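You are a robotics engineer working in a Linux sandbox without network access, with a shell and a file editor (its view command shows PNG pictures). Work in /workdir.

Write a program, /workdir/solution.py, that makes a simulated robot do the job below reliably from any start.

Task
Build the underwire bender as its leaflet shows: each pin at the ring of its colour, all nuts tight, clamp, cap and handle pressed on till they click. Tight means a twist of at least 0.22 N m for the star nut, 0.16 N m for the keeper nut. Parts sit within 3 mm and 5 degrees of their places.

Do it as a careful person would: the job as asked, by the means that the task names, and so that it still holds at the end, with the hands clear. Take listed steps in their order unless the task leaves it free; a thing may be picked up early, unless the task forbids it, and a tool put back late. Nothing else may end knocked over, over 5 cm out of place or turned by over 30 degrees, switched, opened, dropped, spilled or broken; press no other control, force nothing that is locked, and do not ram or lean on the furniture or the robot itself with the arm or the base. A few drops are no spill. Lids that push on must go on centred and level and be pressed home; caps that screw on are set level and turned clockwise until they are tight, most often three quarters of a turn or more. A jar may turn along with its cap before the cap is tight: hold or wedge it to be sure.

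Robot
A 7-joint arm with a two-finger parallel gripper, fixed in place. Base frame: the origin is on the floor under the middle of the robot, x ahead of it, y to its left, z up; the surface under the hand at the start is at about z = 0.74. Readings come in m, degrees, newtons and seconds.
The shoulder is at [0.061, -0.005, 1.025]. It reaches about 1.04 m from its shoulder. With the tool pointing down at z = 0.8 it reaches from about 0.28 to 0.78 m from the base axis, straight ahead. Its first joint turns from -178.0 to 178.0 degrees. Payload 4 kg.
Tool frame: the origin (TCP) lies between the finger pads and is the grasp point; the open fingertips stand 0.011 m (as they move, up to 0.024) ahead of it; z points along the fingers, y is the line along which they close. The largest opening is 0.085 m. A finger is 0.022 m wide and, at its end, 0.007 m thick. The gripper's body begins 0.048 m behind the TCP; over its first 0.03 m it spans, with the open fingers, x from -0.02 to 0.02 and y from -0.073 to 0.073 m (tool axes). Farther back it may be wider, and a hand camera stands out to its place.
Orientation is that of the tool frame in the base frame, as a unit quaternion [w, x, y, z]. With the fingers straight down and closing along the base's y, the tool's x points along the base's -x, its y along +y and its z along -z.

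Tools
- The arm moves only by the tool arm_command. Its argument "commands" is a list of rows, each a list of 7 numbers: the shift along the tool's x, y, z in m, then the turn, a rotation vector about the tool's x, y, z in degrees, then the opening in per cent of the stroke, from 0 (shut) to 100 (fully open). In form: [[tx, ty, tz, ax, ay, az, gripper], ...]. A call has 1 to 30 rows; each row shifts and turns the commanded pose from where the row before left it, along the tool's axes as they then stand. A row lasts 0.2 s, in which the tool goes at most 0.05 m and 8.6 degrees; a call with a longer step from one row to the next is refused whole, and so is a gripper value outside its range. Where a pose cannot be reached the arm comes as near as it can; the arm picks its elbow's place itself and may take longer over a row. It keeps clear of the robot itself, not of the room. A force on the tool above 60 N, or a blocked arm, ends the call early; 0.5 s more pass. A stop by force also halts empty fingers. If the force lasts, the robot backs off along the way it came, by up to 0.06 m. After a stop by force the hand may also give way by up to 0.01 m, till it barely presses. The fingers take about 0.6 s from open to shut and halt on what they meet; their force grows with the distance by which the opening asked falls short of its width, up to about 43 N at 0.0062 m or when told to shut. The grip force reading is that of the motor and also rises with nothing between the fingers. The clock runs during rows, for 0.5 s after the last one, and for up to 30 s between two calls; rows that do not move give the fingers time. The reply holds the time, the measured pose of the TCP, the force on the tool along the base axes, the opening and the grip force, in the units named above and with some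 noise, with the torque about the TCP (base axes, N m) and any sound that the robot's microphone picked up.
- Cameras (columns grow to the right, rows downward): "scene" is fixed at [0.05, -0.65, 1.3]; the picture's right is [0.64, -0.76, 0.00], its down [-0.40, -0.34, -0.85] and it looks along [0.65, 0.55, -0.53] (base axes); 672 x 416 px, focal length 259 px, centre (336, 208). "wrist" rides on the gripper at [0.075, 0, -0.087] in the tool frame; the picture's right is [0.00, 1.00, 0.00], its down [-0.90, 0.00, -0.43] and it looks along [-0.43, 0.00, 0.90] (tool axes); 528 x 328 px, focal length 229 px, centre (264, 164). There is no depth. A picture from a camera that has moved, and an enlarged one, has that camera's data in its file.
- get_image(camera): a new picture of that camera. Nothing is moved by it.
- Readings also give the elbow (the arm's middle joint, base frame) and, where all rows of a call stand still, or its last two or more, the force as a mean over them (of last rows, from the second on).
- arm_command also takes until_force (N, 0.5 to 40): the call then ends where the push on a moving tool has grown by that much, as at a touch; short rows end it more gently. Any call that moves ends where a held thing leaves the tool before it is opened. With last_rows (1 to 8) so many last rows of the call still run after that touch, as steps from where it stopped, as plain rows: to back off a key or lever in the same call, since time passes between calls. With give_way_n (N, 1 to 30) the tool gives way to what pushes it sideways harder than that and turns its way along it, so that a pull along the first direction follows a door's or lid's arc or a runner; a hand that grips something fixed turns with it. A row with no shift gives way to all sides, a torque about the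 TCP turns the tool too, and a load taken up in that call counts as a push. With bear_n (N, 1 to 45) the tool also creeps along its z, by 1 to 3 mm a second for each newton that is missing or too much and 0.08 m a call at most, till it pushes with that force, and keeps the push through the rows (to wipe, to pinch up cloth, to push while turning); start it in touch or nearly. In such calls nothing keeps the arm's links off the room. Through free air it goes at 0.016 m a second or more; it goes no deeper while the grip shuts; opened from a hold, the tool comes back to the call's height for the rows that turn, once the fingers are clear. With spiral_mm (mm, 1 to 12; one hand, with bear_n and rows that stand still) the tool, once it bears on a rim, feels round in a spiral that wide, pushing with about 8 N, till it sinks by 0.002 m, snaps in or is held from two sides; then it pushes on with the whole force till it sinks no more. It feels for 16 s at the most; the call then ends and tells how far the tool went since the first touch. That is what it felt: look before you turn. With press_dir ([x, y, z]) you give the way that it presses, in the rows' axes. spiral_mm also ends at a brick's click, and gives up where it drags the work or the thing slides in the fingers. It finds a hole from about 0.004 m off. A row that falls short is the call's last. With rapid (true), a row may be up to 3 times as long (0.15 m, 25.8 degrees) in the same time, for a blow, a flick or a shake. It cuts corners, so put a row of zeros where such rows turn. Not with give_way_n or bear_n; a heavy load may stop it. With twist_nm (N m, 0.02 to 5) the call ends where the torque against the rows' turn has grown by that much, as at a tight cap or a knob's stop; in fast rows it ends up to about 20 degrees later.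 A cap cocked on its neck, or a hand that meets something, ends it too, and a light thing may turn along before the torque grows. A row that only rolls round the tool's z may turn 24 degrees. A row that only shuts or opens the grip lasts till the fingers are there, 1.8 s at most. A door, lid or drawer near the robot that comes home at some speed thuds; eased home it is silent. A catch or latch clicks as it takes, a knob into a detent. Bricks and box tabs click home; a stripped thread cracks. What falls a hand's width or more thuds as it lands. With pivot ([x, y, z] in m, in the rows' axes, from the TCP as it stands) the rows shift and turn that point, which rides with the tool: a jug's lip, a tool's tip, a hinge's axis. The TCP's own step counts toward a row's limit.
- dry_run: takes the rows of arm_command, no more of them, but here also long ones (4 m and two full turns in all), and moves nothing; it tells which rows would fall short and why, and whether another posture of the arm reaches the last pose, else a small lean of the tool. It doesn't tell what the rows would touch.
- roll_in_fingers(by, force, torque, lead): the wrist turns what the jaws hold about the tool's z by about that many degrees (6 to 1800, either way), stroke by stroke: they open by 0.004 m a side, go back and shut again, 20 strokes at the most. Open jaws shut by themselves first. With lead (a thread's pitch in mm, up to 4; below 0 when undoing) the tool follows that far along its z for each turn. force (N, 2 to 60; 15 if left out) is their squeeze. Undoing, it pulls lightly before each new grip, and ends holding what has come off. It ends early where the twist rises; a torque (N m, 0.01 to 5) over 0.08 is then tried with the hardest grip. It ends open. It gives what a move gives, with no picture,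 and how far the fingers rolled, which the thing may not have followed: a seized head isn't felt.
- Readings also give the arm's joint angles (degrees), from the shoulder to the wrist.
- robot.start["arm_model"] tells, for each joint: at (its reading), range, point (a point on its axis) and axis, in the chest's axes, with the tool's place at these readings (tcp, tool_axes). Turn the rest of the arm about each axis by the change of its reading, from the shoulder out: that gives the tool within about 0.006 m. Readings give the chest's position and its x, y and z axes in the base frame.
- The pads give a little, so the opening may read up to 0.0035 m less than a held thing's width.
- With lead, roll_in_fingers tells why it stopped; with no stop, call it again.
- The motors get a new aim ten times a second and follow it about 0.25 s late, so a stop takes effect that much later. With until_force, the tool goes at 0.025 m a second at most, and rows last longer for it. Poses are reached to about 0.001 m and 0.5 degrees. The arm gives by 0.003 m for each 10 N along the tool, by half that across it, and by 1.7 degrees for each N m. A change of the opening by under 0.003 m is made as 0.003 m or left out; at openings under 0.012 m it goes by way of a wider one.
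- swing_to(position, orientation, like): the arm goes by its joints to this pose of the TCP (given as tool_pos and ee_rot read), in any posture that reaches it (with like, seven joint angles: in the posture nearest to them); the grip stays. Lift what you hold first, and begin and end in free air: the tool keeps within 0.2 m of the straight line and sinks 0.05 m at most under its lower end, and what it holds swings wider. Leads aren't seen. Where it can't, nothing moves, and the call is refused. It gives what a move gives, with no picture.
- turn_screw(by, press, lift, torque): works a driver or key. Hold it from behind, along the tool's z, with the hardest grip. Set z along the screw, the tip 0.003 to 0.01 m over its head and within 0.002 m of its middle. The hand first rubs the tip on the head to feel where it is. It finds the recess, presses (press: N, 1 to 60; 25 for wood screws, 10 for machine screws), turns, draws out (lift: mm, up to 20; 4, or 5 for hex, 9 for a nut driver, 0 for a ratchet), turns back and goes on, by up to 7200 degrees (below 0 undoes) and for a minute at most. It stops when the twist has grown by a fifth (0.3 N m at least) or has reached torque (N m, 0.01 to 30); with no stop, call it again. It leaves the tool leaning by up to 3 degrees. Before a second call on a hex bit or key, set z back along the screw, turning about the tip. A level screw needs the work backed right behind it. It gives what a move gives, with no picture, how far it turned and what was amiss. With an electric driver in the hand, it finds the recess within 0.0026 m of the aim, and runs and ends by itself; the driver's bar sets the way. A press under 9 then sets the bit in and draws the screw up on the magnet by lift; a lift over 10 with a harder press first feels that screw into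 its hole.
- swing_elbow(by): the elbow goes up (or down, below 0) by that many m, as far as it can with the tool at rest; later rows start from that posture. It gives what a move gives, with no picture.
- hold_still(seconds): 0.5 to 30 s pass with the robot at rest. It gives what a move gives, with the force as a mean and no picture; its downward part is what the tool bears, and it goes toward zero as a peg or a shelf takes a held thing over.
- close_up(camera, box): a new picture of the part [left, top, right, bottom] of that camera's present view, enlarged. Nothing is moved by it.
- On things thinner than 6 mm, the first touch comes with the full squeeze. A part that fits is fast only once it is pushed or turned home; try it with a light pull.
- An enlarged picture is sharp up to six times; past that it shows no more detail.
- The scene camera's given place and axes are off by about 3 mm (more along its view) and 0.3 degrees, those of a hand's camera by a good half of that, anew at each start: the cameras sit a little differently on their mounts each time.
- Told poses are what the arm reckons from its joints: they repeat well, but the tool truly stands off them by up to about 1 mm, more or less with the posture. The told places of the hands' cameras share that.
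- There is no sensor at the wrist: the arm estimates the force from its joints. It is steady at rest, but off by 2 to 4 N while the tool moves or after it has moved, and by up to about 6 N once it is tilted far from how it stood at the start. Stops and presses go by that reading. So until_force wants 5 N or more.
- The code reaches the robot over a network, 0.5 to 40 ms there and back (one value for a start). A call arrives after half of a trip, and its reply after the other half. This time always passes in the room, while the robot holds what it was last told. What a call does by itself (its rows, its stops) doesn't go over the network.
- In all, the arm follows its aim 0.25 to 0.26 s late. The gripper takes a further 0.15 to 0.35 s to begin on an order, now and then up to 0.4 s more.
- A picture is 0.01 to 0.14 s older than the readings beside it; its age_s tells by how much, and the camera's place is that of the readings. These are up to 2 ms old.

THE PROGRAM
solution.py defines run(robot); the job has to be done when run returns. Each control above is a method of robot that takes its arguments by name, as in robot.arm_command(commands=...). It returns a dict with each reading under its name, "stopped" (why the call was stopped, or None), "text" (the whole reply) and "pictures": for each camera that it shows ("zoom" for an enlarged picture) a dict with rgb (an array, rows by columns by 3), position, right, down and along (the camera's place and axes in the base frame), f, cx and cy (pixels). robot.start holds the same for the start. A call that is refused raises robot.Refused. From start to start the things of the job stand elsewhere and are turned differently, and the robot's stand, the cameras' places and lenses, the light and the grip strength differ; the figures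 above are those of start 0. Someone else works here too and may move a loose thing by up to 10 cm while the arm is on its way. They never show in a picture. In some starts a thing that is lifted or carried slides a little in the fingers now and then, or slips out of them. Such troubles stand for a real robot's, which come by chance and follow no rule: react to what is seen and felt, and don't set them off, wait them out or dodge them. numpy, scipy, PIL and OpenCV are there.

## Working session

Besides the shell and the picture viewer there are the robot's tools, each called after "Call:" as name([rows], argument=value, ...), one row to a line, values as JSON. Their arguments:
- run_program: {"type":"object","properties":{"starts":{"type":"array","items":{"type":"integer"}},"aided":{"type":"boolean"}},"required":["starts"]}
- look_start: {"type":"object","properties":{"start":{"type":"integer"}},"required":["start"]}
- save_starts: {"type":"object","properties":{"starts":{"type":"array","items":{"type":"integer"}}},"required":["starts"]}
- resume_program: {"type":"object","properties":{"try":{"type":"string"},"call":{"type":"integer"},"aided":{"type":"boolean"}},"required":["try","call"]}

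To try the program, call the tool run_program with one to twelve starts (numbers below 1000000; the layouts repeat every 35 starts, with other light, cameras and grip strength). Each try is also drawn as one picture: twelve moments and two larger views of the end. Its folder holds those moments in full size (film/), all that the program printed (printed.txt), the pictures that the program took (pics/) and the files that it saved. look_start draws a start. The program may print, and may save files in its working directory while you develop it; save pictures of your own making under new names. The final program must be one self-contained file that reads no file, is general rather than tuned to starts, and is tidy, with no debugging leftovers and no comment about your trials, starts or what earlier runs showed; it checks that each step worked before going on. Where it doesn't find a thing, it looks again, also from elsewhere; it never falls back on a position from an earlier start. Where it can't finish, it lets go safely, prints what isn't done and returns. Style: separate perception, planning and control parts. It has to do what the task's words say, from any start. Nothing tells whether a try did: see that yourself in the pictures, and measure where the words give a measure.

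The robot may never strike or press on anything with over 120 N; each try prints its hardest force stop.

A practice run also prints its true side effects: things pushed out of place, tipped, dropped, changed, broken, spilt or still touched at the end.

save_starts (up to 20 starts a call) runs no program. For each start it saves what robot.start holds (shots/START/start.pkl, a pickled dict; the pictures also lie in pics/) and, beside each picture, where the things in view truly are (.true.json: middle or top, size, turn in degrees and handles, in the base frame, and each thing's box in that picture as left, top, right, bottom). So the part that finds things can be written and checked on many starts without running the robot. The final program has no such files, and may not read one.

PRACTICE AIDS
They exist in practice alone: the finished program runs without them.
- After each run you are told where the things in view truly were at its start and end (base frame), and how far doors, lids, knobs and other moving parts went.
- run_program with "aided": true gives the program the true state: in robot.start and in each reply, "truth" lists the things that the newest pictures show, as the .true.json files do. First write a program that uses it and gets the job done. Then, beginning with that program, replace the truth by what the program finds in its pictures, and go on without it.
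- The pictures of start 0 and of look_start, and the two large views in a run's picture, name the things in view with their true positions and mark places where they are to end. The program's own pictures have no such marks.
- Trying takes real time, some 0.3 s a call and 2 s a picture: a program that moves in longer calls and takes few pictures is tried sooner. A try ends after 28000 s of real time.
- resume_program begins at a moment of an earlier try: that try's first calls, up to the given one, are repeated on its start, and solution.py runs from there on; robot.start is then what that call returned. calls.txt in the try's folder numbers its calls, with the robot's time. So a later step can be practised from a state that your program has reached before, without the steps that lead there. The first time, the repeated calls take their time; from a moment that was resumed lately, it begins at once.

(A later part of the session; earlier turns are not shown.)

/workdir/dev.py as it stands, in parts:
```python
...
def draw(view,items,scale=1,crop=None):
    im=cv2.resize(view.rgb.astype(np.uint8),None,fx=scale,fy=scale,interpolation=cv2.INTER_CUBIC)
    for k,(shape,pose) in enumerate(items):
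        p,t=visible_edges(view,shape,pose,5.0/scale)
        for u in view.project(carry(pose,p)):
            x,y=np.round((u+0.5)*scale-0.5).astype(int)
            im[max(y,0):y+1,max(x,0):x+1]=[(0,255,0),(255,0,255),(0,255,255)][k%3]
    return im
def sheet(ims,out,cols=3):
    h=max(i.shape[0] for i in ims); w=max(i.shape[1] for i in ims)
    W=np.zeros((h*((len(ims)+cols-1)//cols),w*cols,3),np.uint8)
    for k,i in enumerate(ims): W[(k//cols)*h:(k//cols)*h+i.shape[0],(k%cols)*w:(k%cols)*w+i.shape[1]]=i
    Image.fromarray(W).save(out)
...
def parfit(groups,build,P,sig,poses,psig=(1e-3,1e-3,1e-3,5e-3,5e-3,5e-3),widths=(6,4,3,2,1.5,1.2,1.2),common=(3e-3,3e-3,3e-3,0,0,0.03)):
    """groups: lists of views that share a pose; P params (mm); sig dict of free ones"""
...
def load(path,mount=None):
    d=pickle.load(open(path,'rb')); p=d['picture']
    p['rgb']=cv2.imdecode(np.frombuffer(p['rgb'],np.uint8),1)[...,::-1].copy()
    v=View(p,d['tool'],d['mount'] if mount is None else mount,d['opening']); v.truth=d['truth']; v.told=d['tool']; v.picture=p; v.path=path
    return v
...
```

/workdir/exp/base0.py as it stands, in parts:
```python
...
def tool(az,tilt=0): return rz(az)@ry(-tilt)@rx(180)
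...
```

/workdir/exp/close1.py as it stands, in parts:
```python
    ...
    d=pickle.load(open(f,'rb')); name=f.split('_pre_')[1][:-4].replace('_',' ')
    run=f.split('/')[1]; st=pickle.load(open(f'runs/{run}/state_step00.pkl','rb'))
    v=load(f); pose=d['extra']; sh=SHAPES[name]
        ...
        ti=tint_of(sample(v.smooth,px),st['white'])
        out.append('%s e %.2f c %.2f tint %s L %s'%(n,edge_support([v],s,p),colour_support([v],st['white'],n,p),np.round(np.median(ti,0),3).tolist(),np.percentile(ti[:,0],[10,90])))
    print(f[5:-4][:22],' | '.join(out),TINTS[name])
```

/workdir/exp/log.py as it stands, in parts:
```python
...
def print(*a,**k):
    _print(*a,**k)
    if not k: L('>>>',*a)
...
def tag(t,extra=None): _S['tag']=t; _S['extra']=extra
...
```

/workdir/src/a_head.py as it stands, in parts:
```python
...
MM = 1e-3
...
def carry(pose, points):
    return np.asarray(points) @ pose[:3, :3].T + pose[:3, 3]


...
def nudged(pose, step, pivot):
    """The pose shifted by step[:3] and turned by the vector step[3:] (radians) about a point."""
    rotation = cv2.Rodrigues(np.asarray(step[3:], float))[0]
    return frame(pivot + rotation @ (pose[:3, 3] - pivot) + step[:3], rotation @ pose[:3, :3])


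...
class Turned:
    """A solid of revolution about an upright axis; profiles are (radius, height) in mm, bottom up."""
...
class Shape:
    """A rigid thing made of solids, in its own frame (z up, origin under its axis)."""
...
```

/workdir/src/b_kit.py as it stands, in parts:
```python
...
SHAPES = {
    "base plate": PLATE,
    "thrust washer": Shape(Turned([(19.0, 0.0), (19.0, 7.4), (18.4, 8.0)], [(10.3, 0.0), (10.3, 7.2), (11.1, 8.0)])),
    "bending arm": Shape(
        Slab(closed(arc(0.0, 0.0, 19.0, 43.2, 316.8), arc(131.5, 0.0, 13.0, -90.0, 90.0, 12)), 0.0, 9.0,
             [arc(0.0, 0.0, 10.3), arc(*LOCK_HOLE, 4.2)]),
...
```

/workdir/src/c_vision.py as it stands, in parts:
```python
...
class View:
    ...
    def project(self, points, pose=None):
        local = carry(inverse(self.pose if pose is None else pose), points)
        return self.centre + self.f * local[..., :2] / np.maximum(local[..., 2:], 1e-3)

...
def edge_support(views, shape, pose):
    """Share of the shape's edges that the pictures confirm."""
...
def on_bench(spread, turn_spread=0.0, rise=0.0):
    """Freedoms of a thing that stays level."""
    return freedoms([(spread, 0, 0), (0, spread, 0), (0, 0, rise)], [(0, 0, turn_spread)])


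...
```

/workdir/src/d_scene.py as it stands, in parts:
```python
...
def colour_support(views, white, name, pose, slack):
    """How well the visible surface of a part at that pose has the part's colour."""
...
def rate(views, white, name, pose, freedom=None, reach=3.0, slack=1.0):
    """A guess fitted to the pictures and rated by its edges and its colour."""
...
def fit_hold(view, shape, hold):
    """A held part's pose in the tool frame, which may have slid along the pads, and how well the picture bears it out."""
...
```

View /workdir/runs/020_start0/film.png

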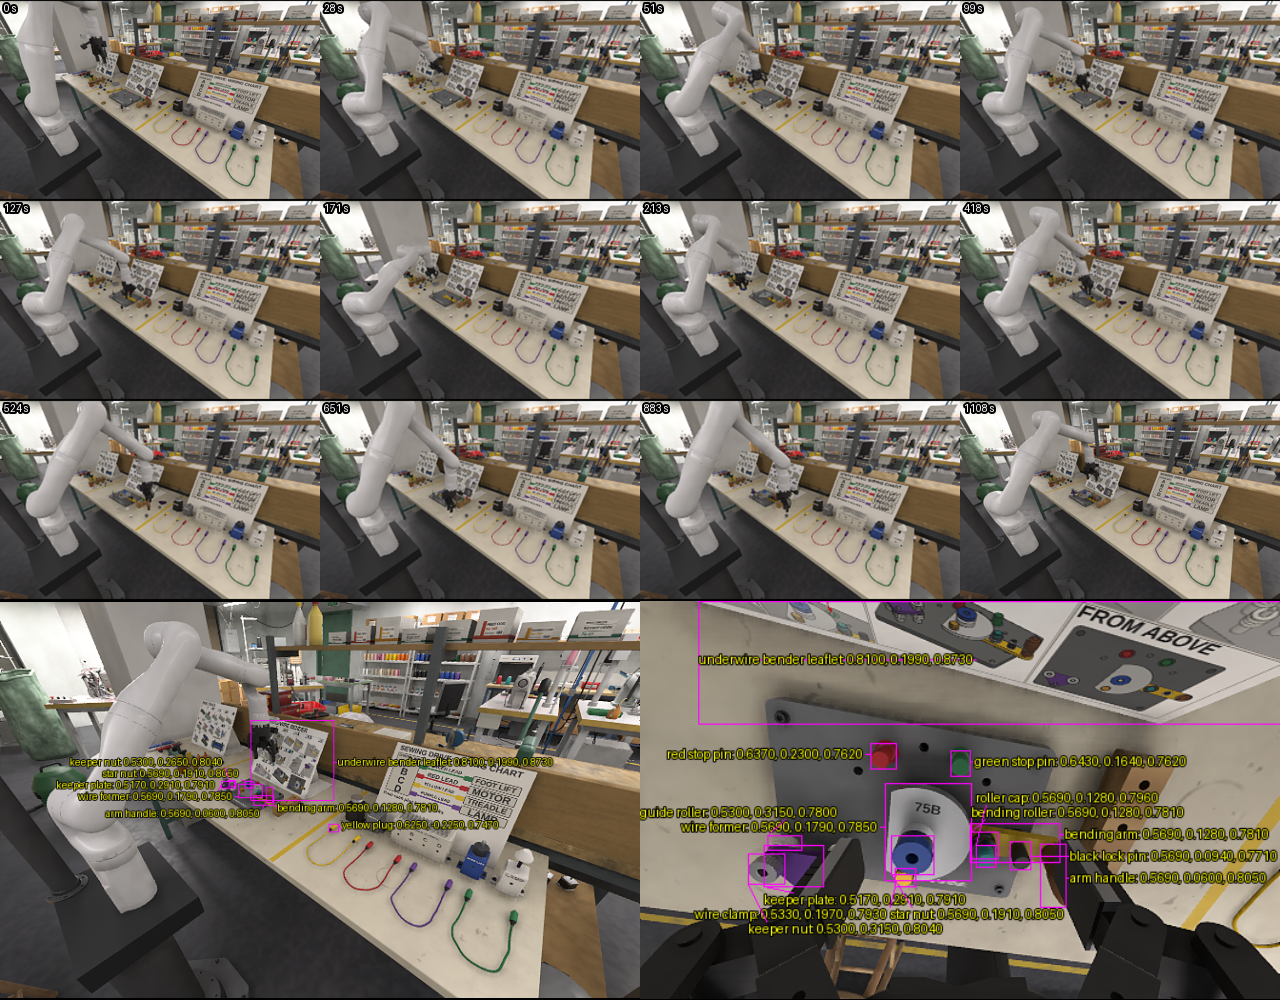

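```bash
cd /workdir; ./lg 020_start0 190 | sed -n '/STEP 3/,$p' | grep -v "   seat\|down left.*  F" | cut -c1-190
```

```text
 165.4 c90 STEP 3 wire former
 165.4 c90  choose wire former [-346.1  123.1   -4.5] direct cost 8.4 [50. 20. -0.] [-26.  20.   0.] pinch 32.0
 169.4 c91 >>> wire former: a free move fell short: None; trying again
 169.4 c91  choose wire former [-346.1  123.1   -4.5] direct cost 8.4 [50. 20. -0.] [-26.  20.   0.] pinch 32.0
 171.0 c93   inspect 29 0.77 [-0.07 -0.72  0.13] 0.2 deg at [-346.1  123.1   -4.5] true [([-344.7, 122.7, -4.5], 0, -14.0)]
 175.3 c96   grasped w 31.9 j [ 38.  76. -11.  26.   8.  59.   8.]
 180.6 c99   hold 30 0.79 [ 0.22  0.2  -0.03] [-0.05  0.2   0.03] w 31.9
 187.4 c105   lowered True [ 0.09 -0.04  0.16] j [ 43.  42.  20. 100.   6.  29. -60.]
 189.4 c108   on peg 32 True 0.83 0.83 0.81 0.78 0.41 0.36 0.36 0.36 0.29 0.26 0.25 0.18 [0.05 0.44 0.56] yaw 0.2 true [([13.1, -0.8, 29.5], 0, -90.0)]
 189.4 c108 STEP 4 star nut
 190.5 c109  choose star nut [-375.2  -35.6   -6.6] stage to [-202.8  -85.5   15.5] lean 0 cost 2.4 [50. 10. -0.] [40. 10. -0.] pinch 33.0
 194.2 c111   inspect 33 0.72 [ 0.17 -0.31 -0.09] 0.0 deg at [-375.2  -35.6   -6.6] true [([-373.9, -35.2, -6.5], 0, 176.0)]
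 198.4 c114   grasped w 34.1 j [47. 68. -9. 42.  9. 60. -4.]
 201.7 c117   hold 34 0.75 [-0.52  0.14  0.08] [ 0.12 -1.13 -0.  ] w 34.1
 203.7 c119    down left 1.6 touch F [ 2.3 -0.3  1.7]
 205.7 c121  choose star nut [-204.  -84.   -7.] direct cost 0.0 [40. -0. -0.] [20.  0.  0.] pinch 33.0
 207.5 c123   inspect 35 0.68 [-0.14 -0.5  -0.21] 0.0 deg at [-204.  -84.   -7.] true [([-203.0, -84.5, -6.5], 0, 166.0)]
 211.7 c126   grasped w 34.1 j [40. 53. -6. 76.  6. 51. -7.]
 215.1 c129   hold 36 0.68 [-0.27  0.16  0.03] [-0.2  -0.77  0.  ] w 34.1
 217.7 c132    down left 9.5 touch F [0.  1.3 2.1]
 217.7 c132   lowered True [-0.53 -0.59  8.49] j [19. 44. -2. 83.  2. 54. -1.]
 281.3 c133     ! roll_in_fingers   {'fingers rolled': 910.0, 'strokes': 6} j [  45.   49.   44.   84.  -37.   61. -163.] w 50.9 z 832.6 F [1.4 1.4 1.5]
 341.6 c134     ! roll_in_fingers   {'fingers rolled': 720.0, 'strokes': 5} j [  45.   49.   44.   85.  -37.   60. -163.] w 50.9 z 830.0 F [2.7 1.  1.4]
 396.4 c135     ! roll_in_fingers  the twist at the wrist rose to the torque asked for {'fingers rolled': 508.0, 'strokes': 5} j [  38.   46.   31.   84.  -26.   56. -117.] w 50.4 z 828.2 F 
 396.4 c135   tighten True [-0.43 -0.19  1.59]
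 402.3 c139   on peg 38 True 0.73 0.70 0.68 0.30 [ 0.05 -0.23  0.24] yaw 0.0 true [([1.1, -0.8, 49.5], 0, 135.0)]
 402.3 c139 STEP 5 bending roller
 402.3 c139  choose bending roller [-302.3  -34.9   -8.7] direct cost 10.2 [120. -10.  -0.] [ 90. -10.  -0.] pinch 24.0
 407.6 c141   inspect 39 0.63 [ 0.06 -0.6  -0.25] 0.0 deg at [-302.3  -34.9   -8.7] true [([-300.9, -35.3, -8.5], 0, -14.0)]
 412.0 c144   grasped w 23.5 j [ 47.  72. -16.  34.  25.  79.  62.]
 416.5 c147   hold 40 0.78 [-0.33  0.15  0.11] [ 0.04 -0.65 -0.  ] w 23.5
 419.6 c150   lowered True [ 0.07 -0.58 -0.59] j [ 13.  47. -11.  85.  21.  54.  56.]
 421.8 c153   on peg 42 True 0.63 0.63 0.29 0.28 0.23 0.24 0.17 0.15 0.15 [-0.18  0.47 -0.02] yaw 0.0 true [([64.1, -0.9, 25.5], 0, -44.0)]
 421.8 c153 STEP 6 wire clamp
 421.8 c153  choose wire clamp [-264.9 -111.6   -7.8] direct cost 3.2 [50. -0. -0.] [-30.  -0.   0.] pinch 18.0
 425.2 c155   inspect 43 0.70 [ 0.12 -0.54 -0.06] 0.0 deg at [-264.9 -111.6   -7.8] true [([-263.1, -111.4, -7.5], 0, 13.0)]
 429.4 c158   grasped w 17.5 j [46. 56. -6. 69.  6. 55. -2.]
 433.6 c161   hold 44 0.67 [-0.66  0.26  0.05] [-0.47 -0.78  0.01] w 17.5
 439.6 c167   lowered True [-0.37  0.19  0.84] j [ 30.  42.  12.  92. -11.  47. -44.]
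 441.6 c170   on peg 46 True 0.58 0.58 0.30 0.26 0.20 [-0.07 -0.05  0.51] yaw 0.0 true [([-5.0, -35.8, 38.5], 0, -66.0)]
 446.3 c173    down left 5.2 touch F [1.8 0.4 2.6]
 454.1 c180     ! arm_command   {'heard': 'snap'} j [ 25.  41.   5.  90.  -4.  49. -19.] w 0.0 z 824.2 F [-6.3 -3.  27.7]
 455.0 c181   pushed True 28 N
 457.2 c184   on peg 47 True 0.69 0.61 0.33 0.28 0.27 [ 0.1  -0.17 -0.21] yaw 0.0 true [([-5.0, -36.8, 37.5], 0, -66.0)]
 457.2 c184 STEP 7 arm handle
 457.2 c184  choose arm handle [242.   55.1  -4.7] stage to [276.   12.   11.9] lean 90 cost 40.1 [-70.  -0.  -0.] [-10.   0.  -0.] pinch 62.0
 461.9 c186   inspect 48 0.34 [-1.2  -2.78 -0.09] 2.6 deg at [242.   55.1  -4.7] true [([242.2, 54.8, -3.5], 88, 128.0)]
 461.9 c186 >>> arm handle: it is not where it was seen; trying again
 463.1 c187   search arm handle [242.   55.1  -4.7]
 474.7 c197   inventory leaflet [ -9.  223.4 117.3] lean 60; pin rack [188.9  40.1   0.9] lean 0; arm handle [241.7  56.4  -3.5] lean 87; roller cap [-384.1   18.2   -9.3] lean 0; guide roll
 474.7 c197  choose arm handle [241.7  56.4  -3.5] stage to [276.1  12.6   6.4] lean 90 cost 35.0 [112.  10.  -0.] [-10.   0.   0.] pinch 62.0
 482.8 c199   inspect 54 0.73 [-0.23  0.65 -0.25] 0.3 deg at [241.7  56.4  -3.5] true [([242.2, 54.8, -3.5], 88, 128.0)]
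 487.4 c202   grasped w 62.4 j [-27.  62. -36.  71.  26.  60. 103.]
 492.9 c205   hold 55 0.80 [-0.    1.11 -0.03] [-1.07  0.99  0.01] w 62.4
 496.6 c209  choose arm handle [276.   12.   -3.2] stage to [284.8   1.5  33. ] lean 0 cost 30.7 [80. 45. -0.] [-140.  -45.   -0.] pinch 25.5
 501.8 c211   inspect 56 0.66 [-1.89  1.14 -0.53] 0.9 deg at [276.   12.   -3.2] true [([275.1, 8.7, -3.5], 88, 7.0)]
 506.0 c214   grasped w 25.2 j [-59.  77. -56.  76.  15.  60. 100.]
 514.9 c218   hold 57 0.70 [-0.11 -0.15  0.08] [ 0.13 -2.75  0.  ] w 25.2
 518.6 c222  choose arm handle [276.  12.  15.] direct cost 0.0 [-10.  -0.  -0.] [10.  0.  0.] pinch 25.5
 523.7 c224   inspect 58 0.61 [1.32 0.35 0.11] 0.0 deg at [276.  12.  15.] true [([276.1, 12.7, 15.5], 0, -149.0)]
 527.9 c227   grasped w 24.7 j [-9. 46.  0. 88.  0. 46. -1.]
 530.9 c230   hold 59 0.73 [-1.51  0.05  0.01] [ 0.03  2.17 -0.  ] w 25.2
 537.5 c236    down left 8.5 touch F [ 0.5 -1.1  2.7]
 537.5 c236   lowered True [-0.02 -0.02  7.46] j [ 4. 42. -5. 87.  4. 53. -0.]
 539.5 c239   on peg 61 True 0.63 0.64 0.62 0.57 0.38 0.24 0.20 0.24 [ 0.31 -0.04  0.94] yaw 0.0 true [([132.1, -1.0, 50.5], 0, -133.0)]
 543.8 c242    down left 4.5 touch F [ 1.9 -1.3  2. ]
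 548.3 c246     ! arm_command   {'heard': 'snap'} j [ 4. 38. -5. 88.  4. 54. -0.] w 0.0 z 860.0 F [-0.1 -0.2 14.2]
 549.2 c247   pushed True 14 N
 551.2 c250   on peg 62 True 0.63 0.62 0.58 0.55 0.34 0.30 0.18 0.25 [0.06 0.01 0.44] yaw 0.0 true [([132.1, -1.0, 49.5], 0, -133.0)]
 551.2 c250 STEP 8 roller cap
 551.2 c250  choose roller cap [-384.1   18.2   -9.3] stage to [-239.3 -124.2   13.7] lean 0 cost 7.1 [50. 20. -0.] [10. 20. -0.] pinch 16.0
 555.6 c252   inspect 63 0.74 [ 0.05 -0.57 -0.02] 0.0 deg at [-384.1   18.2   -9.3] true [([-382.9, 17.8, -9.5], 0, 52.0)]
 559.8 c255   grasped w 16.1 j [ 43.  67. -12.  48.  12.  46.  -3.]
 563.1 c258   hold 64 0.76 [-0.28  0.15  0.  ] [-0.14 -0.41  0.  ] w 16.1
 566.8 c262  choose roller cap [-240.  -120.    -9.5] direct cost 9.7 [50. -0. -0.] [40.  0.  0.] pinch 16.0
 569.5 c264   inspect 65 0.73 [ 0.83 -0.23 -0.19] 0.0 deg at [-240.  -120.    -9.5] true [([-239.1, -119.4, -9.5], 0, 12.0)]
 573.7 c267   grasped w 15.6 j [ 42.  54. -11.  75.  12.  52.  -6.]
 578.1 c270   hold 66 0.66 [-0.29  0.13  0.01] [ 0.27 -1.24 -0.  ] w 15.6
 580.7 c273   lowered True [-0.46 -0.42  1.68] j [  7.  43. -11.  88.  10.  48.  18.]
 583.2 c276   on peg 68 True 0.70 0.71 0.70 0.25 0.19 [0.55 0.12 1.62] yaw 0.0 true [([64.1, -0.9, 41.5], 0, 3.0)]
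 588.0 c279    down left 4.9 touch F [1.5 0.7 1.6]
 595.8 c286     ! arm_command   {'heard': 'snap'} j [12. 43. -4. 87.  3. 50. -7.] w 0.0 z 825.6 F [-5.  -0.3 24.1]
 596.7 c287   pushed True 24 N
 598.9 c290   on peg 69 True 0.70 0.72 0.69 0.26 0.21 [ 0.25 -0.2   1.18] yaw 0.0 true [([64.1, -0.9, 40.5], 0, 2.0)]
 598.9 c290 STEP 9 guide roller
 598.9 c290  choose guide roller [150.3 -91.6  -9.4] direct cost 0.1 [-20.  -0.  -0.] [40.  0.  0.] pinch 24.0
 601.5 c292   inspect 70 0.69 [-0.04 -0.31  0.49] 0.0 deg at [150.3 -91.6  -9.4] true [([151.0, -92.1, -8.5], 0, -73.0)]
 605.7 c295   grasped w 24.0 j [  7.  40.   3. 111.  -4.  30. -22.]
 609.5 c298   hold 71 0.75 [-0.3   0.15  0.12] [ 0.15 -0.48  0.  ] w 24.0
 616.2 c304   lowered True [ 0.39 -0.02 -0.11] j [ 28.  50. -10.  79.  10.  52.  -1.]
 618.2 c307   on peg 73 True 0.70 0.71 0.70 0.28 0.30 0.27 0.26 0.17 0.15 0.15 0.16 [-0.2   0.31  0.75] yaw 0.0 true [([-123.0, -39.6, 24.5], 0, -13.0)]
 618.2 c307 STEP 10 guide roller
 618.2 c307  choose guide roller [  77.3 -130.9   -9.4] direct cost 0.5 [20. -0. -0.] [-30.  -0.   0.] pinch 24.0
 621.3 c309   inspect 74 0.69 [-0.12 -0.15  0.55] 0.0 deg at [  77.3 -130.9   -9.4] true [([77.9, -131.9, -8.5], 0, -163.0)]
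 625.7 c312   grasped w 23.3 j [ 13.  38.  -5. 116.   7.  27.  -3.]
 629.4 c315   hold 75 0.71 [-0.12  0.18  0.1 ] [-0.02 -0.27 -0.  ] w 23.3
 635.3 c321    down left 28.9 touch F [1.  0.4 0.1]
 643.5 c322     ! arm_command spiral stopped in row 5: it sank and bears again, or is held from two sides; the commanded pose is now the measured one {'the tool went since the first touch': 
 644.2 c323   lowered True [-1.22 -0.63 -0.07] j [ 34.  46.   7.  87.  -7.  47. -55.]
 646.2 c326   on peg 77 True 0.74 0.75 0.74 0.32 0.29 0.29 0.22 0.16 0.14 0.12 0.19 [ 0.41 -0.04  1.06] yaw 0.0 true [([-73.0, -39.7, 24.5], 0, 148.0)]
 646.2 c326 STEP 11 guide roller
 646.2 c326  choose guide roller [ 237.9 -129.5   -9.4] direct cost 14.9 [-10. -10.  -0.] [  0. -10.   0.] pinch 24.0
 650.4 c328   inspect 78 0.68 [-0.06  0.2   0.29] 0.0 deg at [ 237.9 -129.5   -9.4] true [([237.9, -130.2, -8.5], 0, -10.0)]
 654.6 c331   grasped w 22.8 j [ -6.  41.   2. 108.  -3.  41.  -0.]
 658.7 c334   hold 79 0.76 [-0.43  0.18  0.1 ] [ 0.07 -0.41 -0.  ] w 22.8
 661.8 c337   lowered True [0.2  0.05 0.17] j [ 29.  51.  -2.  76.  -4.  62. -28.]
 663.8 c340   on peg 81 True 0.72 0.72 0.32 0.27 0.23 0.19 0.18 0.07 0.07 [-0.3   0.07  0.4 ] yaw 0.0 true [([-98.0, -65.7, 24.5], 0, 0.0)]
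 663.8 c340 STEP 12 keeper plate
 663.8 c340  choose keeper plate [297.5 153.3 -12.1] direct cost 6.0 [122.  -0.  -0.] [90.  0. -0.] pinch 46.0
 668.8 c342   inspect 82 0.85 [-0.4   0.23  0.17] 0.2 deg at [297.5 153.3 -12.1] true [([297.4, 151.7, -11.5], 0, -58.0)]
 673.5 c345   grasped w 46.1 j [-18.  68. -26.  47.  26.  69. 119.]
 678.5 c348   hold 83 0.88 [ 0.13 -0.11  0.01] [-0.08 -0.36  0.14] w 46.1
 681.3 c351   lowered True [ 0.12 -0.08 -0.16] j [ 21.  47. -19.  84.  18.  52.  45.]
 683.3 c354   on peg 85 True 0.75 0.73 0.50 0.48 0.46 0.30 [-0.34  0.31  0.01] yaw 0.0 true [([-99.0, -52.7, 35.5], 0, -90.0)]
 683.3 c354 STEP 13 keeper nut
 684.6 c355  choose keeper nut [330.1  79.3  -7.2] direct cost 0.0 [-10.  -0.  -0.] [30.  0.  0.] pinch 23.5
 689.0 c357   inspect 86 0.51 [-1.07  0.25 -0.28] 0.0 deg at [330.1  79.3  -7.2] true [([330.2, 77.6, -6.5], 0, -113.0)]
 693.2 c360   grasped w 22.8 j [ -7.  56.  12.  70. -12.  55.  12.]
 698.3 c363   hold 87 0.60 [-0.33  0.14  0.05] [-0.   -0.29  0.  ] w 22.8
 704.1 c369    down left 7.5 touch F [3.  0.6 0.4]
 704.1 c369   lowered True [-0.26 -0.35  6.45] j [35. 46.  3. 78. -2. 56. -2.]
 765.6 c370     ! roll_in_fingers   {'fingers rolled': 910.0, 'strokes': 6} j [  56.   51.   41.   79.  -35.   62. -169.] w 34.8 z 828.1 F [0.4 1.  1.7]
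 836.2 c371     ! roll_in_fingers   {'fingers rolled': 900.0, 'strokes': 6} j [  56.   52.   42.   78.  -35.   63. -169.] w 34.8 z 824.4 F [2.  1.5 1.9]
 874.3 c372     ! roll_in_fingers  the twist at the wrist rose to the torque asked for {'fingers rolled': 296.0, 'strokes': 4} j [ 43.  48.  16.  78. -12.  56. -80.] w 34.1 z 823.6 F [0.9 1.
 874.3 c372   tighten True [-0.36  0.25 -0.85]
 879.2 c376   on peg 89 True 0.61 0.60 0.57 0.32 [ 0.05 -0.06  0.29] yaw 0.0 true [([-123.0, -39.6, 48.5], 0, -46.0)]
 879.2 c376 STEP 14 keeper nut
 879.2 c376  choose keeper nut [323.9 -58.2  -7.4] direct cost 0.0 [-20.  -0.  -0.] [30.  0.  0.] pinch 23.5
 883.3 c378   inspect 90 0.50 [-0.58  0.29 -0.21] 0.0 deg at [323.9 -58.2  -7.4] true [([324.0, -59.3, -6.5], 0, 98.0)]
 887.5 c381   grasped w 23.5 j [-12.  43.   6. 102.  -7.  36.   2.]
 891.8 c384   hold 91 0.60 [-0.1   0.18 -0.02] [ 0.06 -0.08  0.01] w 23.5
 897.8 c390    down left 7.7 touch F [1.9 1.1 4. ]
 897.8 c390   lowered True [-0.    0.04  6.72] j [26. 44. -6. 84.  5. 53. -4.]
 959.8 c391     ! roll_in_fingers   {'fingers rolled': 920.0, 'strokes': 6} j [  53.   50.   44.   85.  -38.   61. -171.] w 34.8 z 828.4 F [ 2.7 -0.5  0.8]
1029.9 c392     ! roll_in_fingers   {'fingers rolled': 900.0, 'strokes': 6} j [  54.   49.   44.   86.  -38.   59. -171.] w 34.8 z 825.1 F [2.2 0.6 1.1]
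1067.7 c393     ! roll_in_fingers  the twist at the wrist rose to the torque asked for {'fingers rolled': 296.0, 'strokes': 4} j [ 39.  44.  17.  85. -15.  52. -79.] w 34.3 z 824.2 F [ 1.6 -
1067.7 c393   tighten True [-0.4   0.14  0.02]
1072.5 c397   on peg 93 True 0.62 0.60 0.58 0.35 [0.27 0.02 0.61] yaw 0.0 true [([-73.0, -39.7, 48.5], 0, 164.0)]
1072.5 c397 STEP 15 red stop pin
1072.5 c397  choose red stop pin [189.   83.8  24.6] direct cost 0.0 [ 0. -0. -0.] [20.  0.  0.] pinch 16.0
1075.6 c399   inspect 94 0.65 [-0.2   0.21 -0.05] 0.0 deg at [189.   83.8  24.6] true [([189.2, 82.9, 24.5], 0, -90.0)]
1079.8 c402   grasped w 16.1 j [ 1. 52.  1. 72. -1. 57.  1.]
1083.4 c405   hold 95 0.65 [0.06 0.41 0.  ] [-0.44 -0.59  0.  ] w 16.1
1089.4 c411   lowered True [-0.05 -0.65  0.06] j [20. 56. -3. 66.  2. 58. -3.]
1091.2 c414   on peg 97 True 0.64 0.63 0.40 0.29 0.23 [0.62 0.12 0.19] yaw 0.0 true [([-37.8, 67.2, 6.5], 0, -70.0)]
1091.2 c414 STEP 16 green stop pin
1091.2 c414  choose green stop pin [188.9  40.   24.7] direct cost 0.0 [ 0. -0. -0.] [10.  0.  0.] pinch 16.0
1093.9 c416   inspect 98 0.49 [-0.64  0.26 -0.27] 0.0 deg at [188.9  40.   24.7] true [([189.2, 38.9, 24.5], 0, -90.0)]
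1098.1 c419   grasped w 16.1 j [ 1. 47.  1. 82. -1. 51.  0.]
1101.3 c422   hold 99 0.59 [-0.21 -0.24 -0.  ] [-0.27 -0.04 -0.  ] w 16.1
1103.9 c425   lowered True [-0.2   0.26 -0.4 ] j [15. 55. -1. 68.  1. 57. -6.]
1106.0 c428   on peg 101 True 0.62 0.62 0.36 0.23 0.19 [0.68 0.15 0.12] yaw 0.0 true [([28.2, 73.1, 6.5], 0, -80.0)]
1106.0 c428 >>> The bender is built.
1107.5 c429 END cpu 45 MB 315
```

```bash
cd /workdir && ./lg 020_start7 260 | sed -n '/STEP 1/,$p' | grep -v "   seat\|down left.*  F" | cut -c1-200 | head -24; echo; ./lg 020_start19 260 | sed -n '/STEP 2/,/STEP 3/p' | grep -v "   seat\|down left.*  F" | cut -c1-200; echo;  ./lg 020_start19 260 | sed -n '/STEP 7/,/STEP 8/p' | grep -v "   seat\|down left.*  F" | cut -c1-200; ./lg 020_start25 260 | sed -n '/STEP 7/,/STEP 8/p' | grep -v "   seat\|down left.*  F" | cut -c1-200; grep -h "spiral\|snap\|END" runs/020_start{19,25}/log.txt | cut -c1-130
```

```text
 104.4 c54 STEP 1 bending arm
 104.4 c54  choose black lock pin [117.2 -54.7   1.8] stage to [276.6 -69.8  15.9] lean 90 cost 49.9 [-78. -40.  -0.] [-80. -12.   0.] pinch 16.0
 111.5 c56   inspect 21 0.45 [-0.37  1.18  0.13] 0.4 deg at [117.2 -54.7   1.8] true [([116.7, -54.8, 2.1], 115, -159.0)]
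 115.9 c59   grasped w 16.0 j [ -5.  55.  18.  92. -53.  71. -25.]
 119.0 c62   hold 22 0.69 [-0.25  0.21 -0.01] [-0.04  1.93 -0.  ] w 16.0
 123.9 c67  choose bending arm [-195.    32.8    1.3] direct cost 1.2 [ 0. -0. -0.] [-90.   0.  -0.] pinch 26.0
 128.2 c69   inspect 23 0.80 [ 0.21 -0.04  0.03] 0.1 deg at [-195.    32.8    1.3] true [([-195.4, 33.1, 1.1], 0, 0.0)]
 132.5 c72   grasped w 26.0 j [ 36.  63.   1.  52.  -1.  64. -35.]
 137.2 c75   hold 24 0.83 [-0.17  0.17 -0.04] [-0.05  0.15 -0.04] w 26.0
 144.3 c81   lowered True [0.06 0.1  0.57] j [ 27.  47.  20.  89. -20.  48. -89.]
 146.3 c84   on peg 26 True 0.81 0.82 0.79 0.65 0.55 0.49 0.42 0.31 0.25 0.22 0.21 0.17 0.23 0.13 0.12 [0.32 0.11 0.78] yaw -0.1 true [([62.7, 0.2, 25.1], 0, -90.0)]
 146.3 c84 STEP 2 black lock pin
 147.9 c85  choose black lock pin [264. -72.  -8.] stage to [278.9 -84.5  35. ] lean 0 cost 32.0 [100.  40.  -0.] [-130.  -50.   -0.] pinch 16.0
 155.3 c87   inspect 27 0.35 [-1.84 -2.13  0.02] 2.7 deg at [264. -72.  -8.] true [([266.7, -76.7, -7.9], 90, -170.0)]
 155.3 c87 >>> black lock pin: it is not where it was seen; trying again
 164.2 c89     ! swing_to    j [ 12.  -2.  -8. 105.  -1.  52.   1.] w 24.0 z 1099.1 F [ 0.  -0.1 -0.4]
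 164.2 c89   search black lock pin [264.2 -72.7 -10. ]
 211.2 c125 >>> black lock pin: it is nowhere in sight; trying again
 220.6 c126   search black lock pin [264.2 -72.7 -10. ]
 266.2 c161 >>> black lock pin: it is nowhere in sight; trying again
 275.5 c162   search black lock pin [264.2 -72.7 -10. ]
 322.1 c197 >>> black lock pin: it is nowhere in sight; trying again
 332.2 c198   search black lock pin [264.2 -72.7 -10. ]
 377.9 c232 >>> black lock pin: it is nowhere in sight; trying again

 118.5 c66 STEP 2 black lock pin
 118.5 c66  choose black lock pin [233.5 -18.6  -8.2] stage to [ 282.3 -126.4   36.1] lean 0 cost 30.9 [89. 45. -0.] [110. -46.   0.] pinch 16.0
 123.3 c68   inspect 25 0.47 [ 4.12 -0.59 -0.26] 5.7 deg at [233.5 -18.6  -8.2] true [([234.2, -16.9, -8.0], 90, 174.0)]
 127.7 c71   grasped w 15.5 j [-44.  79. -34.  41.  -7.  83. 116.]
 132.4 c74   hold 26 0.73 [ 0.14 -0.04 -0.  ] [-0.13 -4.96 -0.  ] w 15.5
 134.0 c76   hold 27 0.78 [0.05 0.09 0.01] [ 0.17 -0.67 -0.  ] w 15.5
 138.6 c81  choose black lock pin [ 300.  -120.    10.5] direct cost 0.2 [-20.  -0.  -0.] [-40.  -0.  -0.] pinch 16.0
 143.5 c83   inspect 28 0.02 [ 0.47  0.99 -0.  ] 0.0 deg at [ 300.  -120.    10.5] true [([382.2, -82.9, -8.0], 90, -158.0)]
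 143.5 c83 >>> black lock pin: it is not where it was seen; trying again
 143.5 c83   search black lock pin [ 299.8 -120.     9.2]
 188.8 c119   inventory leaflet [-17.2 246.6 116.3] lean 60; pin rack [187.9  40.1   0.9] lean 0; black lock pin [49.4 22.8  7.5] lean 91; wire former [-224.6   89.1   -5.1] lean 0; star nut [-240.8  
 188.8 c119 >>> black lock pin: the fingers cannot get at it; trying again
 188.8 c119   search black lock pin [ 299.8 -120.     9.2]
 249.3 c157   inventory leaflet [-17.2 246.6 116.3] lean 60; pin rack [188.   40.1   0.8] lean 0; black lock pin [382.1 -83.6  -7.4] lean 91; wire former [-224.5   89.2   -5. ] lean 0; star nut [-240.
 249.3 c157  choose black lock pin [382.1 -83.6  -7.4] stage to [ 328.8 -123.4   34.7] lean 0 cost 31.3 [-72.  40.  -0.] [100. -51.  -0.] pinch 16.0
 261.8 c159   inspect 61 0.42 [ 2.26  0.36 -0.05] 3.3 deg at [382.1 -83.6  -7.4] true [([382.2, -82.9, -8.0], 90, -158.0)]
 266.0 c162   grasped w 15.8 j [ 17.  58.  43. 107.  10.   4. -75.]
 273.1 c165   hold 62 0.68 [-0.16  0.49  0.01] [ 0.14 -1.8  -0.01] w 15.8
 278.2 c170  choose black lock pin [ 348.  -120.    10.5] direct cost 0.2 [-30.  -0.  -0.] [-40.  -0.  -0.] pinch 16.0
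 283.3 c172   inspect 63 0.48 [-0.42  0.4  -0.12] 0.0 deg at [ 348.  -120.    10.5] true [([348.2, -119.9, 11.0], 0, 47.0)]
 287.7 c175   grasped w 15.5 j [-34.  48. -11.  82.  11.  51. -10.]
 291.5 c178   hold 64 0.70 [-0.29 -0.28  0.  ] [-0.19 -0.61  0.  ] w 15.5
 302.0 c188   lowered True [ 0.05 -0.07  1.76] j [ -4.  54.  -8.  68.   8.  58. -44.]
 304.0 c191   on peg 66 True 0.38 0.39 0.36 0.26 0.26 0.23 0.22 0.20 0.20 0.22 0.23 [-0.39 -0.25  0.54] yaw -0.0 true [([97.2, 0.1, 16.0], 0, 37.0)]
 304.0 c191 STEP 3 wire former

 584.7 c270 STEP 7 arm handle
 584.7 c270  choose arm handle [322.3 203.4  -3.7] stage to [ 349.9 -116.7    8. ] lean 90 cost 50.1 [-67.  45.  -0.] [-30.  -5.   0.] pinch 62.0
 590.1 c272   inspect 84 0.66 [ 0.1  -0.28 -0.18] 0.5 deg at [322.3 203.4  -3.7] true [([322.1, 204.1, -4.0], 88, -52.0)]
 594.8 c275   grasped w 62.3 j [  3.  88.  42.  16.   1.  62. -74.]
 599.1 c278   hold 85 0.79 [ 0.13  0.9  -0.01] [ 0.25  0.03 -0.  ] w 62.3
 602.9 c282  choose arm handle [ 348.  -120.    -3.2] stage to [ 352.7 -132.9   33. ] lean 0 cost 30.3 [60. 45. -0.] [-160.  -45.    0.] pinch 25.5
 608.1 c284   inspect 86 0.63 [-1.15  2.24 -0.59] 1.3 deg at [ 348.  -120.    -3.2] true [([346.2, -119.9, -4.0], 87, -27.0)]
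 612.3 c287   grasped w 25.2 j [-73.  75. -51.  71.   8.  61. 104.]
 621.1 c291   hold 87 0.73 [ 0.14 -0.3   0.05] [-0.55 -3.73  0.01] w 25.2
 625.2 c295  choose arm handle [ 348. -120.   15.] direct cost 0.0 [-30.  -0.  -0.] [ 0. -0.  0.] pinch 25.5
 630.3 c297   inspect 88 0.62 [ 0.03 -0.9   0.12] 0.0 deg at [ 348. -120.   15.] true [([349.2, -119.9, 15.0], 0, 148.0)]
 634.5 c300   grasped w 25.6 j [-25.  48.   5.  82.  -5.  50.   2.]
 638.1 c303   hold 89 0.71 [-1.36 -0.28 -0.  ] [0.54 1.61 0.  ] w 25.6
 644.4 c309   lowered True [-0.38 -0.01  1.41] j [-4. 54. -1. 63.  1. 65.  4.]
 646.8 c312   on peg 91 True 0.65 0.66 0.64 0.55 0.36 0.29 0.28 0.30 [-0.32 -0.22  0.83] yaw -0.0 true [([131.2, 1.1, 50.0], 0, 178.0)]
 651.0 c315    down left 4.5 touch F [-0.2  1.3  0.8]
 657.6 c321     ! arm_command   {'heard': 'snap'} j [-5. 50. -1. 64.  1. 65.  4.] w 0.0 z 860.1 F [-4.4  0.4 17. ]
 658.5 c322   pushed True 17 N
 660.5 c325   on peg 92 True 0.64 0.65 0.61 0.41 0.37 0.29 0.29 0.31 [-0.17  0.34  0.18] yaw -0.0 true [([131.2, 1.1, 49.0], 0, 178.0)]
 660.5 c325 STEP 8 roller cap
 457.1 c193 STEP 7 arm handle
 457.1 c193  choose arm handle [332.8  90.5  -3.9] stage to [342.8  12.   32.5] lean 0 cost 29.0 [15. 40. -0.] [-150.  -47.    0.] pinch 25.5
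 461.5 c195   inspect 50 0.71 [-0.21 -0.24 -0.1 ] 0.2 deg at [332.8  90.5  -3.9] true [([332.7, 89.7, -3.1], 88, -59.0)]
 465.7 c198   grasped w 25.2 j [-68.  61. -42. 104.  -2.   3.  67.]
 474.3 c202   hold 51 0.81 [ 0.27 -0.3   0.02] [-0.03  0.68 -0.  ] w 25.2
 479.5 c207  choose arm handle [336.  24.  15.] direct cost 0.0 [-30.  -0.  -0.] [0. 0. 0.] pinch 25.5
 485.2 c209   inspect 52 0.66 [-1.41 -0.45  0.21] 0.0 deg at [336.  24.  15.] true [([336.7, 22.7, 15.9], 0, -158.0)]
 489.4 c212   grasped w 25.2 j [-20.  47.  11.  86. -10.  48.   5.]
 492.9 c215   hold 53 0.78 [-1.34 -0.34 -0.01] [ 0.17  1.82 -0.  ] w 25.2
 499.5 c221    down left 4.2 touch F [0.8 0.7 1.3]
 499.5 c221   lowered True [-0.35 -0.25  3.23] j [-2. 37.  4. 99. -2. 46.  7.]
 501.6 c224   on peg 55 True 0.64 0.66 0.64 0.57 0.37 0.28 0.23 0.28 [ 0.19 -0.22  1.14] yaw -0.0 true [([131.7, 0.9, 50.9], 0, -129.0)]
 505.7 c227    down left 4.9 touch F [ 1.  -0.6  0. ]
 511.3 c232     ! arm_command   {'heard': 'snap'} j [-3. 33.  4. 99. -2. 48.  7.] w 0.0 z 860.1 F [-5.5 -0.4 20.5]
 512.2 c233   pushed True 20 N
 514.4 c236   on peg 56 True 0.65 0.64 0.62 0.37 0.32 0.29 0.30 0.33 [-0.01  0.18  0.38] yaw -0.0 true [([131.7, 0.9, 49.9], 0, -129.0)]
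 514.4 c236 STEP 8 roller cap
 581.8 c266     ! arm_command   {'heard': 'snap'} j [ 8. 49. -2. 74.  2. 57. -1.] w 0.0 z 824.3 F [-9.   1.3 21.8]
 657.6 c321     ! arm_command   {'heard': 'snap'} j [-5. 50. -1. 64.  1. 65.  4.] w 0.0 z 860.1 F [-4.4  0.4 17. ]
 693.1 c351     ! arm_command   {'heard': 'snap'} j [ 3. 52.  1. 66. -1. 61. -2.] w 0.0 z 825.3 F [-8.4  0.1 18.3]
1189.4 c487 END cpu 69 MB 314
 454.1 c189     ! arm_command   {'heard': 'snap'} j [ 15.  34.   3. 106.  -2.  40. -11.] w 0.0 z 824.3 F [-9.9 -3.9 30.7]
 511.3 c232     ! arm_command   {'heard': 'snap'} j [-3. 33.  4. 99. -2. 48.  7.] w 0.0 z 860.1 F [-5.5 -0.4 20.5]
 543.5 c259     ! arm_command   {'heard': 'snap'} j [  4.  36.   2. 102.  -2.  42.  -2.] w 0.0 z 825.5 F [-7.8 -2.7 26. ]
1034.9 c373     ! arm_command spiral stopped in row 5: it sank and bears again, or is held from two sides; the commanded pose is n
1054.0 c392 END cpu 44 MB 314
```

```bash
cd /workdir && python3 -m exp.show2 '020_start(7|19|0).*(pre|hand)_(black|arm_h)' 5 0.55
```

```text
26
```

View /workdir/v/a.png

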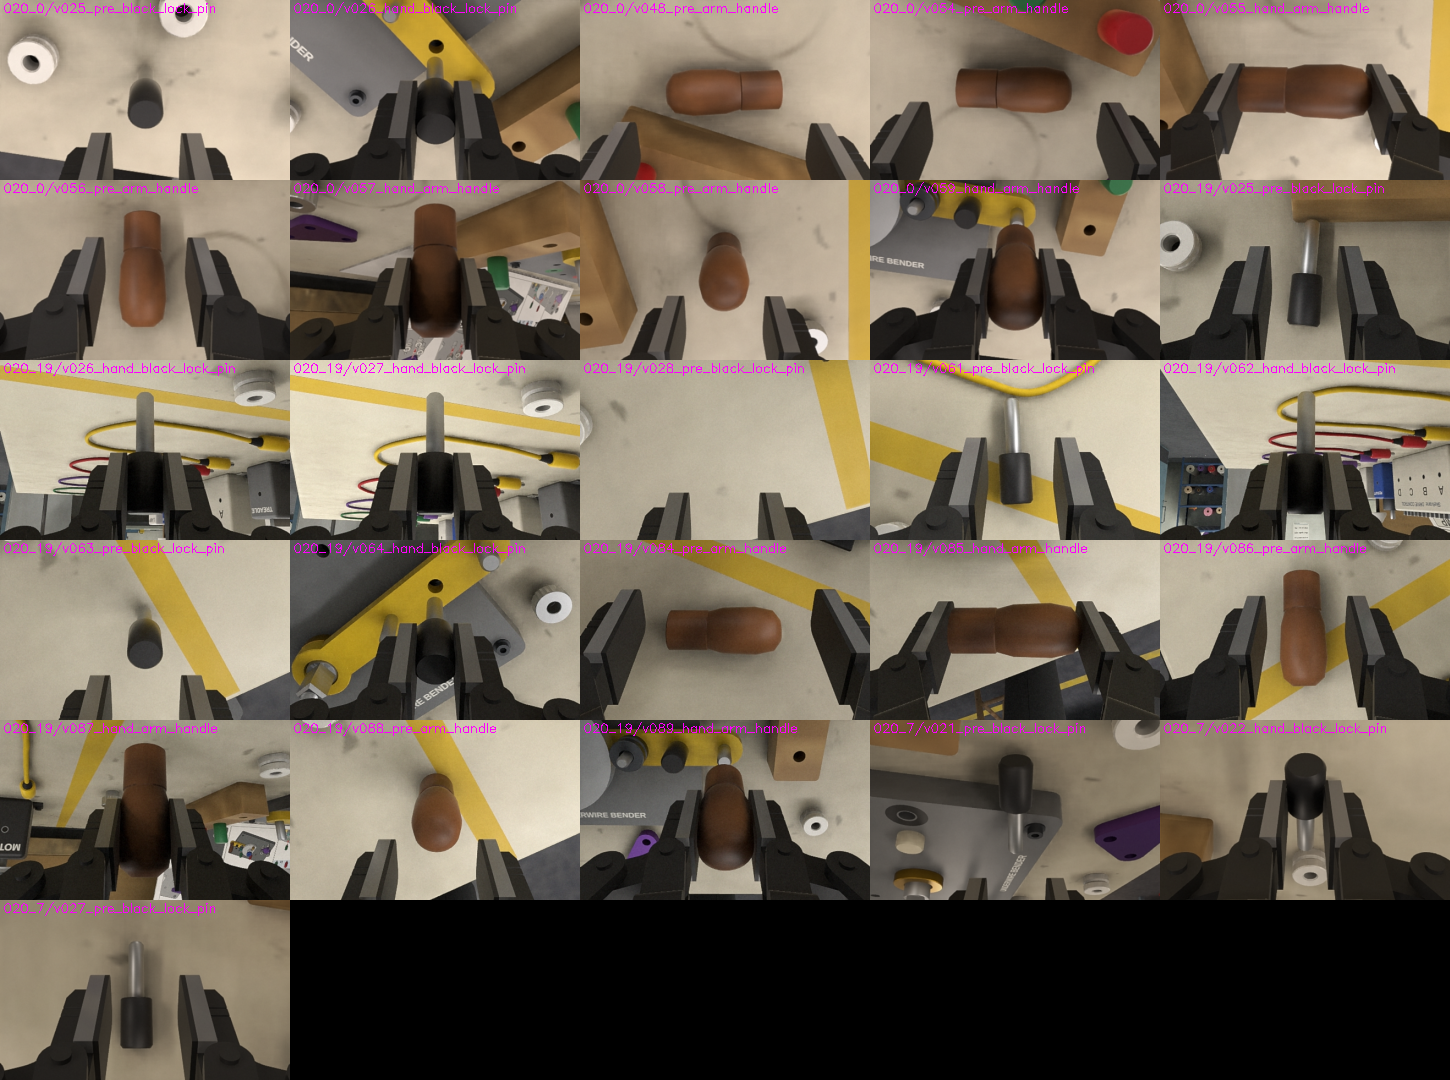

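```bash
cd /workdir && cat > exp/ov2.py <<'E'
from dev import *
ims=[]
for f in sys.argv[1:]:
    run,n=f.split('/'); f=glob.glob(f'runs/{run}/v{n}*')[0]
    d=pickle.load(open(f,'rb')); v=load(f); tag=f.split('/')[-1][5:-4]; kind,name=tag.split('_',1); name=name.replace('_',' '); sh=SHAPES[name]
    st=pickle.load(open(f'runs/{run}/state_step00.pkl','rb'))
    if kind=='pre':
        g=d['extra']; p=rate([v],st['white'],name,g,on_bench(3*MM,3.0,0.4*MM),10.0,2.0).pose
    elif kind=='hand':
        g=v.tool@d['extra']; p=v.tool@fit_hold(v,sh,d['extra'])[0]
    print(f,'e %.2f c %.2f'%(edge_support([v],sh,p),colour_support([v],st['white'],name,p,2.0)))
    im=draw(v,[(sh,p)],2); c=(v.project(carry(p,sh.middle))*2).astype(int)
    im=cv2.copyMakeBorder(im,300,300,300,300,0); ims.append(im[c[1]+300-280:c[1]+300+280,c[0]+300-130:c[0]+300+130])
sheet(ims,'v/a.png',6)
E
python3 -m exp.ov2 020_start7/027 020_start19/025 020_start19/026 020_start19/061 020_start19/062 020_start19/063
```

```text
runs/020_start7/v027_pre_black_lock_pin.pkl e 0.42 c 0.68
runs/020_start19/v025_pre_black_lock_pin.pkl e 0.62 c 0.57
runs/020_start19/v026_hand_black_lock_pin.pkl e 0.73 c 0.41
runs/020_start19/v061_pre_black_lock_pin.pkl e 0.66 c 0.41
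runs/020_start19/v062_hand_black_lock_pin.pkl e 0.68 c 0.38
runs/020_start19/v063_pre_black_lock_pin.pkl e 0.72 c 0.43
```

View /workdir/v/a.png

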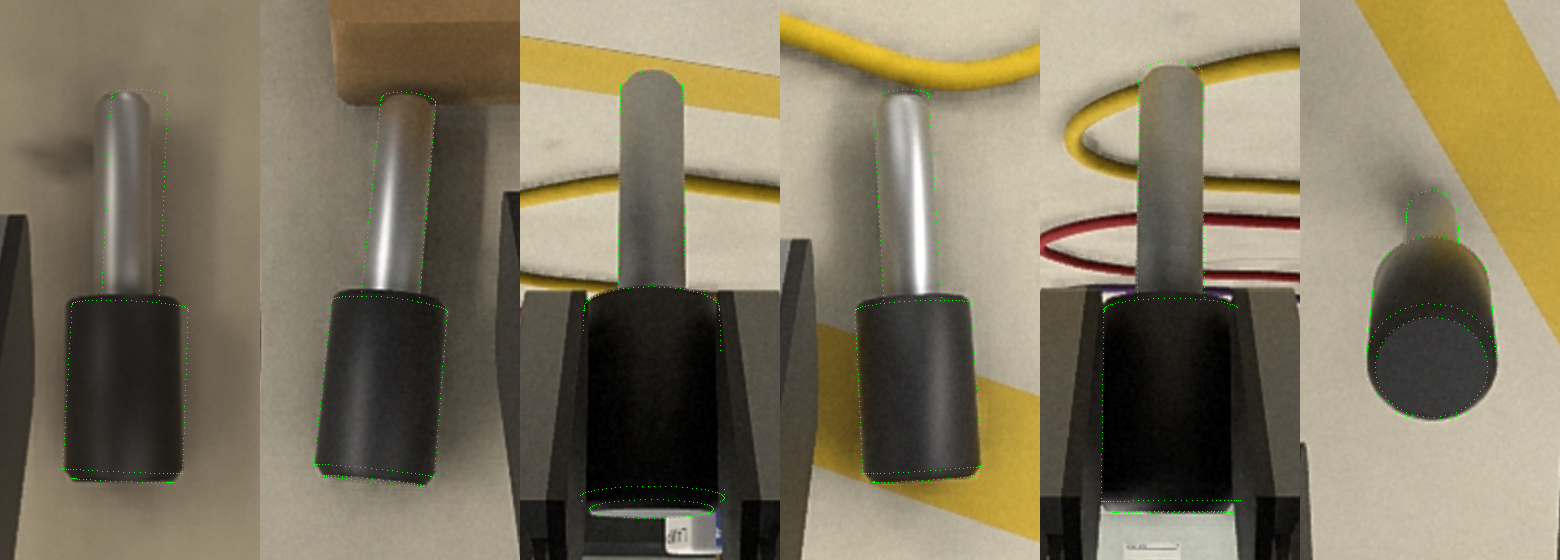

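```bash
cd /workdir && cat > exp/m9.py <<'E'
from dev import *
def get(f):
    run,n=f.split('/'); f=glob.glob(f'runs/{run}/v{n}*')[0]
    return load(f),pickle.load(open(f,'rb')),pickle.load(open(f'runs/{run}/state_step00.pkl','rb'))
sh=SHAPES['black lock pin']; G=[];P=[]
for f in ('020_start7/027','020_start19/025','020_start19/061'):
    v,d,st=get(f); g=d['extra']
    best=max((rate([v],st['white'],'black lock pin',nudged(g,np.array([*(a*g[:3,2]*MM),0,0,np.radians(y)]),carry(g,sh.middle)),on_bench(3*MM,3.0,0.4*MM),10.0,2.0) for a in (-4,0,4) for y in (-6,0,6)),key=lambda s:s.score)
    print(best.score); G.append([v]); P.append(best.pose)
build=lambda p: Shape(Turned([(p['r']-p['c'],p['z0']),(p['r'],p['z0']+p['h']),(p['r'],p['z1'])],rims=[(p['r']-p['c'],p['z0'])]),Turned([(p['R'],p['z1']),(p['R'],p['z2']-p['H']),(p['R']-p['C'],p['z2'])]))
Q,P=parfit(G,build,dict(r=4,c=0.8,h=1.2,z0=0,z1=30,R=8,z2=53,H=1.2,C=1.2),dict(r=.5,c=.5,z1=1,R=.3,z2=1,C=.5),P,psig=(2e-3,2e-3,2e-4,2e-3,2e-3,3e-2),common=(0,0,3e-4,0,0,0))
ims=[]
for (v,),p in zip(G,P):
    im=draw(v,[(build(Q),p)],3); c=(v.project(carry(p,sh.middle))*3).astype(int)
    im=cv2.copyMakeBorder(im,400,400,400,400,0); ims.append(im[c[1]+400-330:c[1]+400+380,c[0]+400-150:c[0]+400+150]); print(edge_support([v],build(Q),p))
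sheet(ims,'v/a.png',6)
t=d['truth']; t=t['things'] if isinstance(t,dict) else t
print([x for x in t if 'lock' in x['name']])
E
python3 -m exp.m9
```

```text
0.36146894008155483
0.47476047443483355
0.42659612631857574
{'r': 3.16, 'c': 1.03, 'z1': 29.07, 'R': 7.81, 'z2': 52.94, 'C': 1.36}
0.7350965184693539
0.6906594377248702
0.7340448780289579
[{'name': 'black lock pin', 'centre': [0.586, -0.291, 0.748], 'size': [0.016, 0.016, 0.053], 'yaw': -158.0, 'tilt': 90, 'foot_top_z': [0.737, 0.759]}]
```

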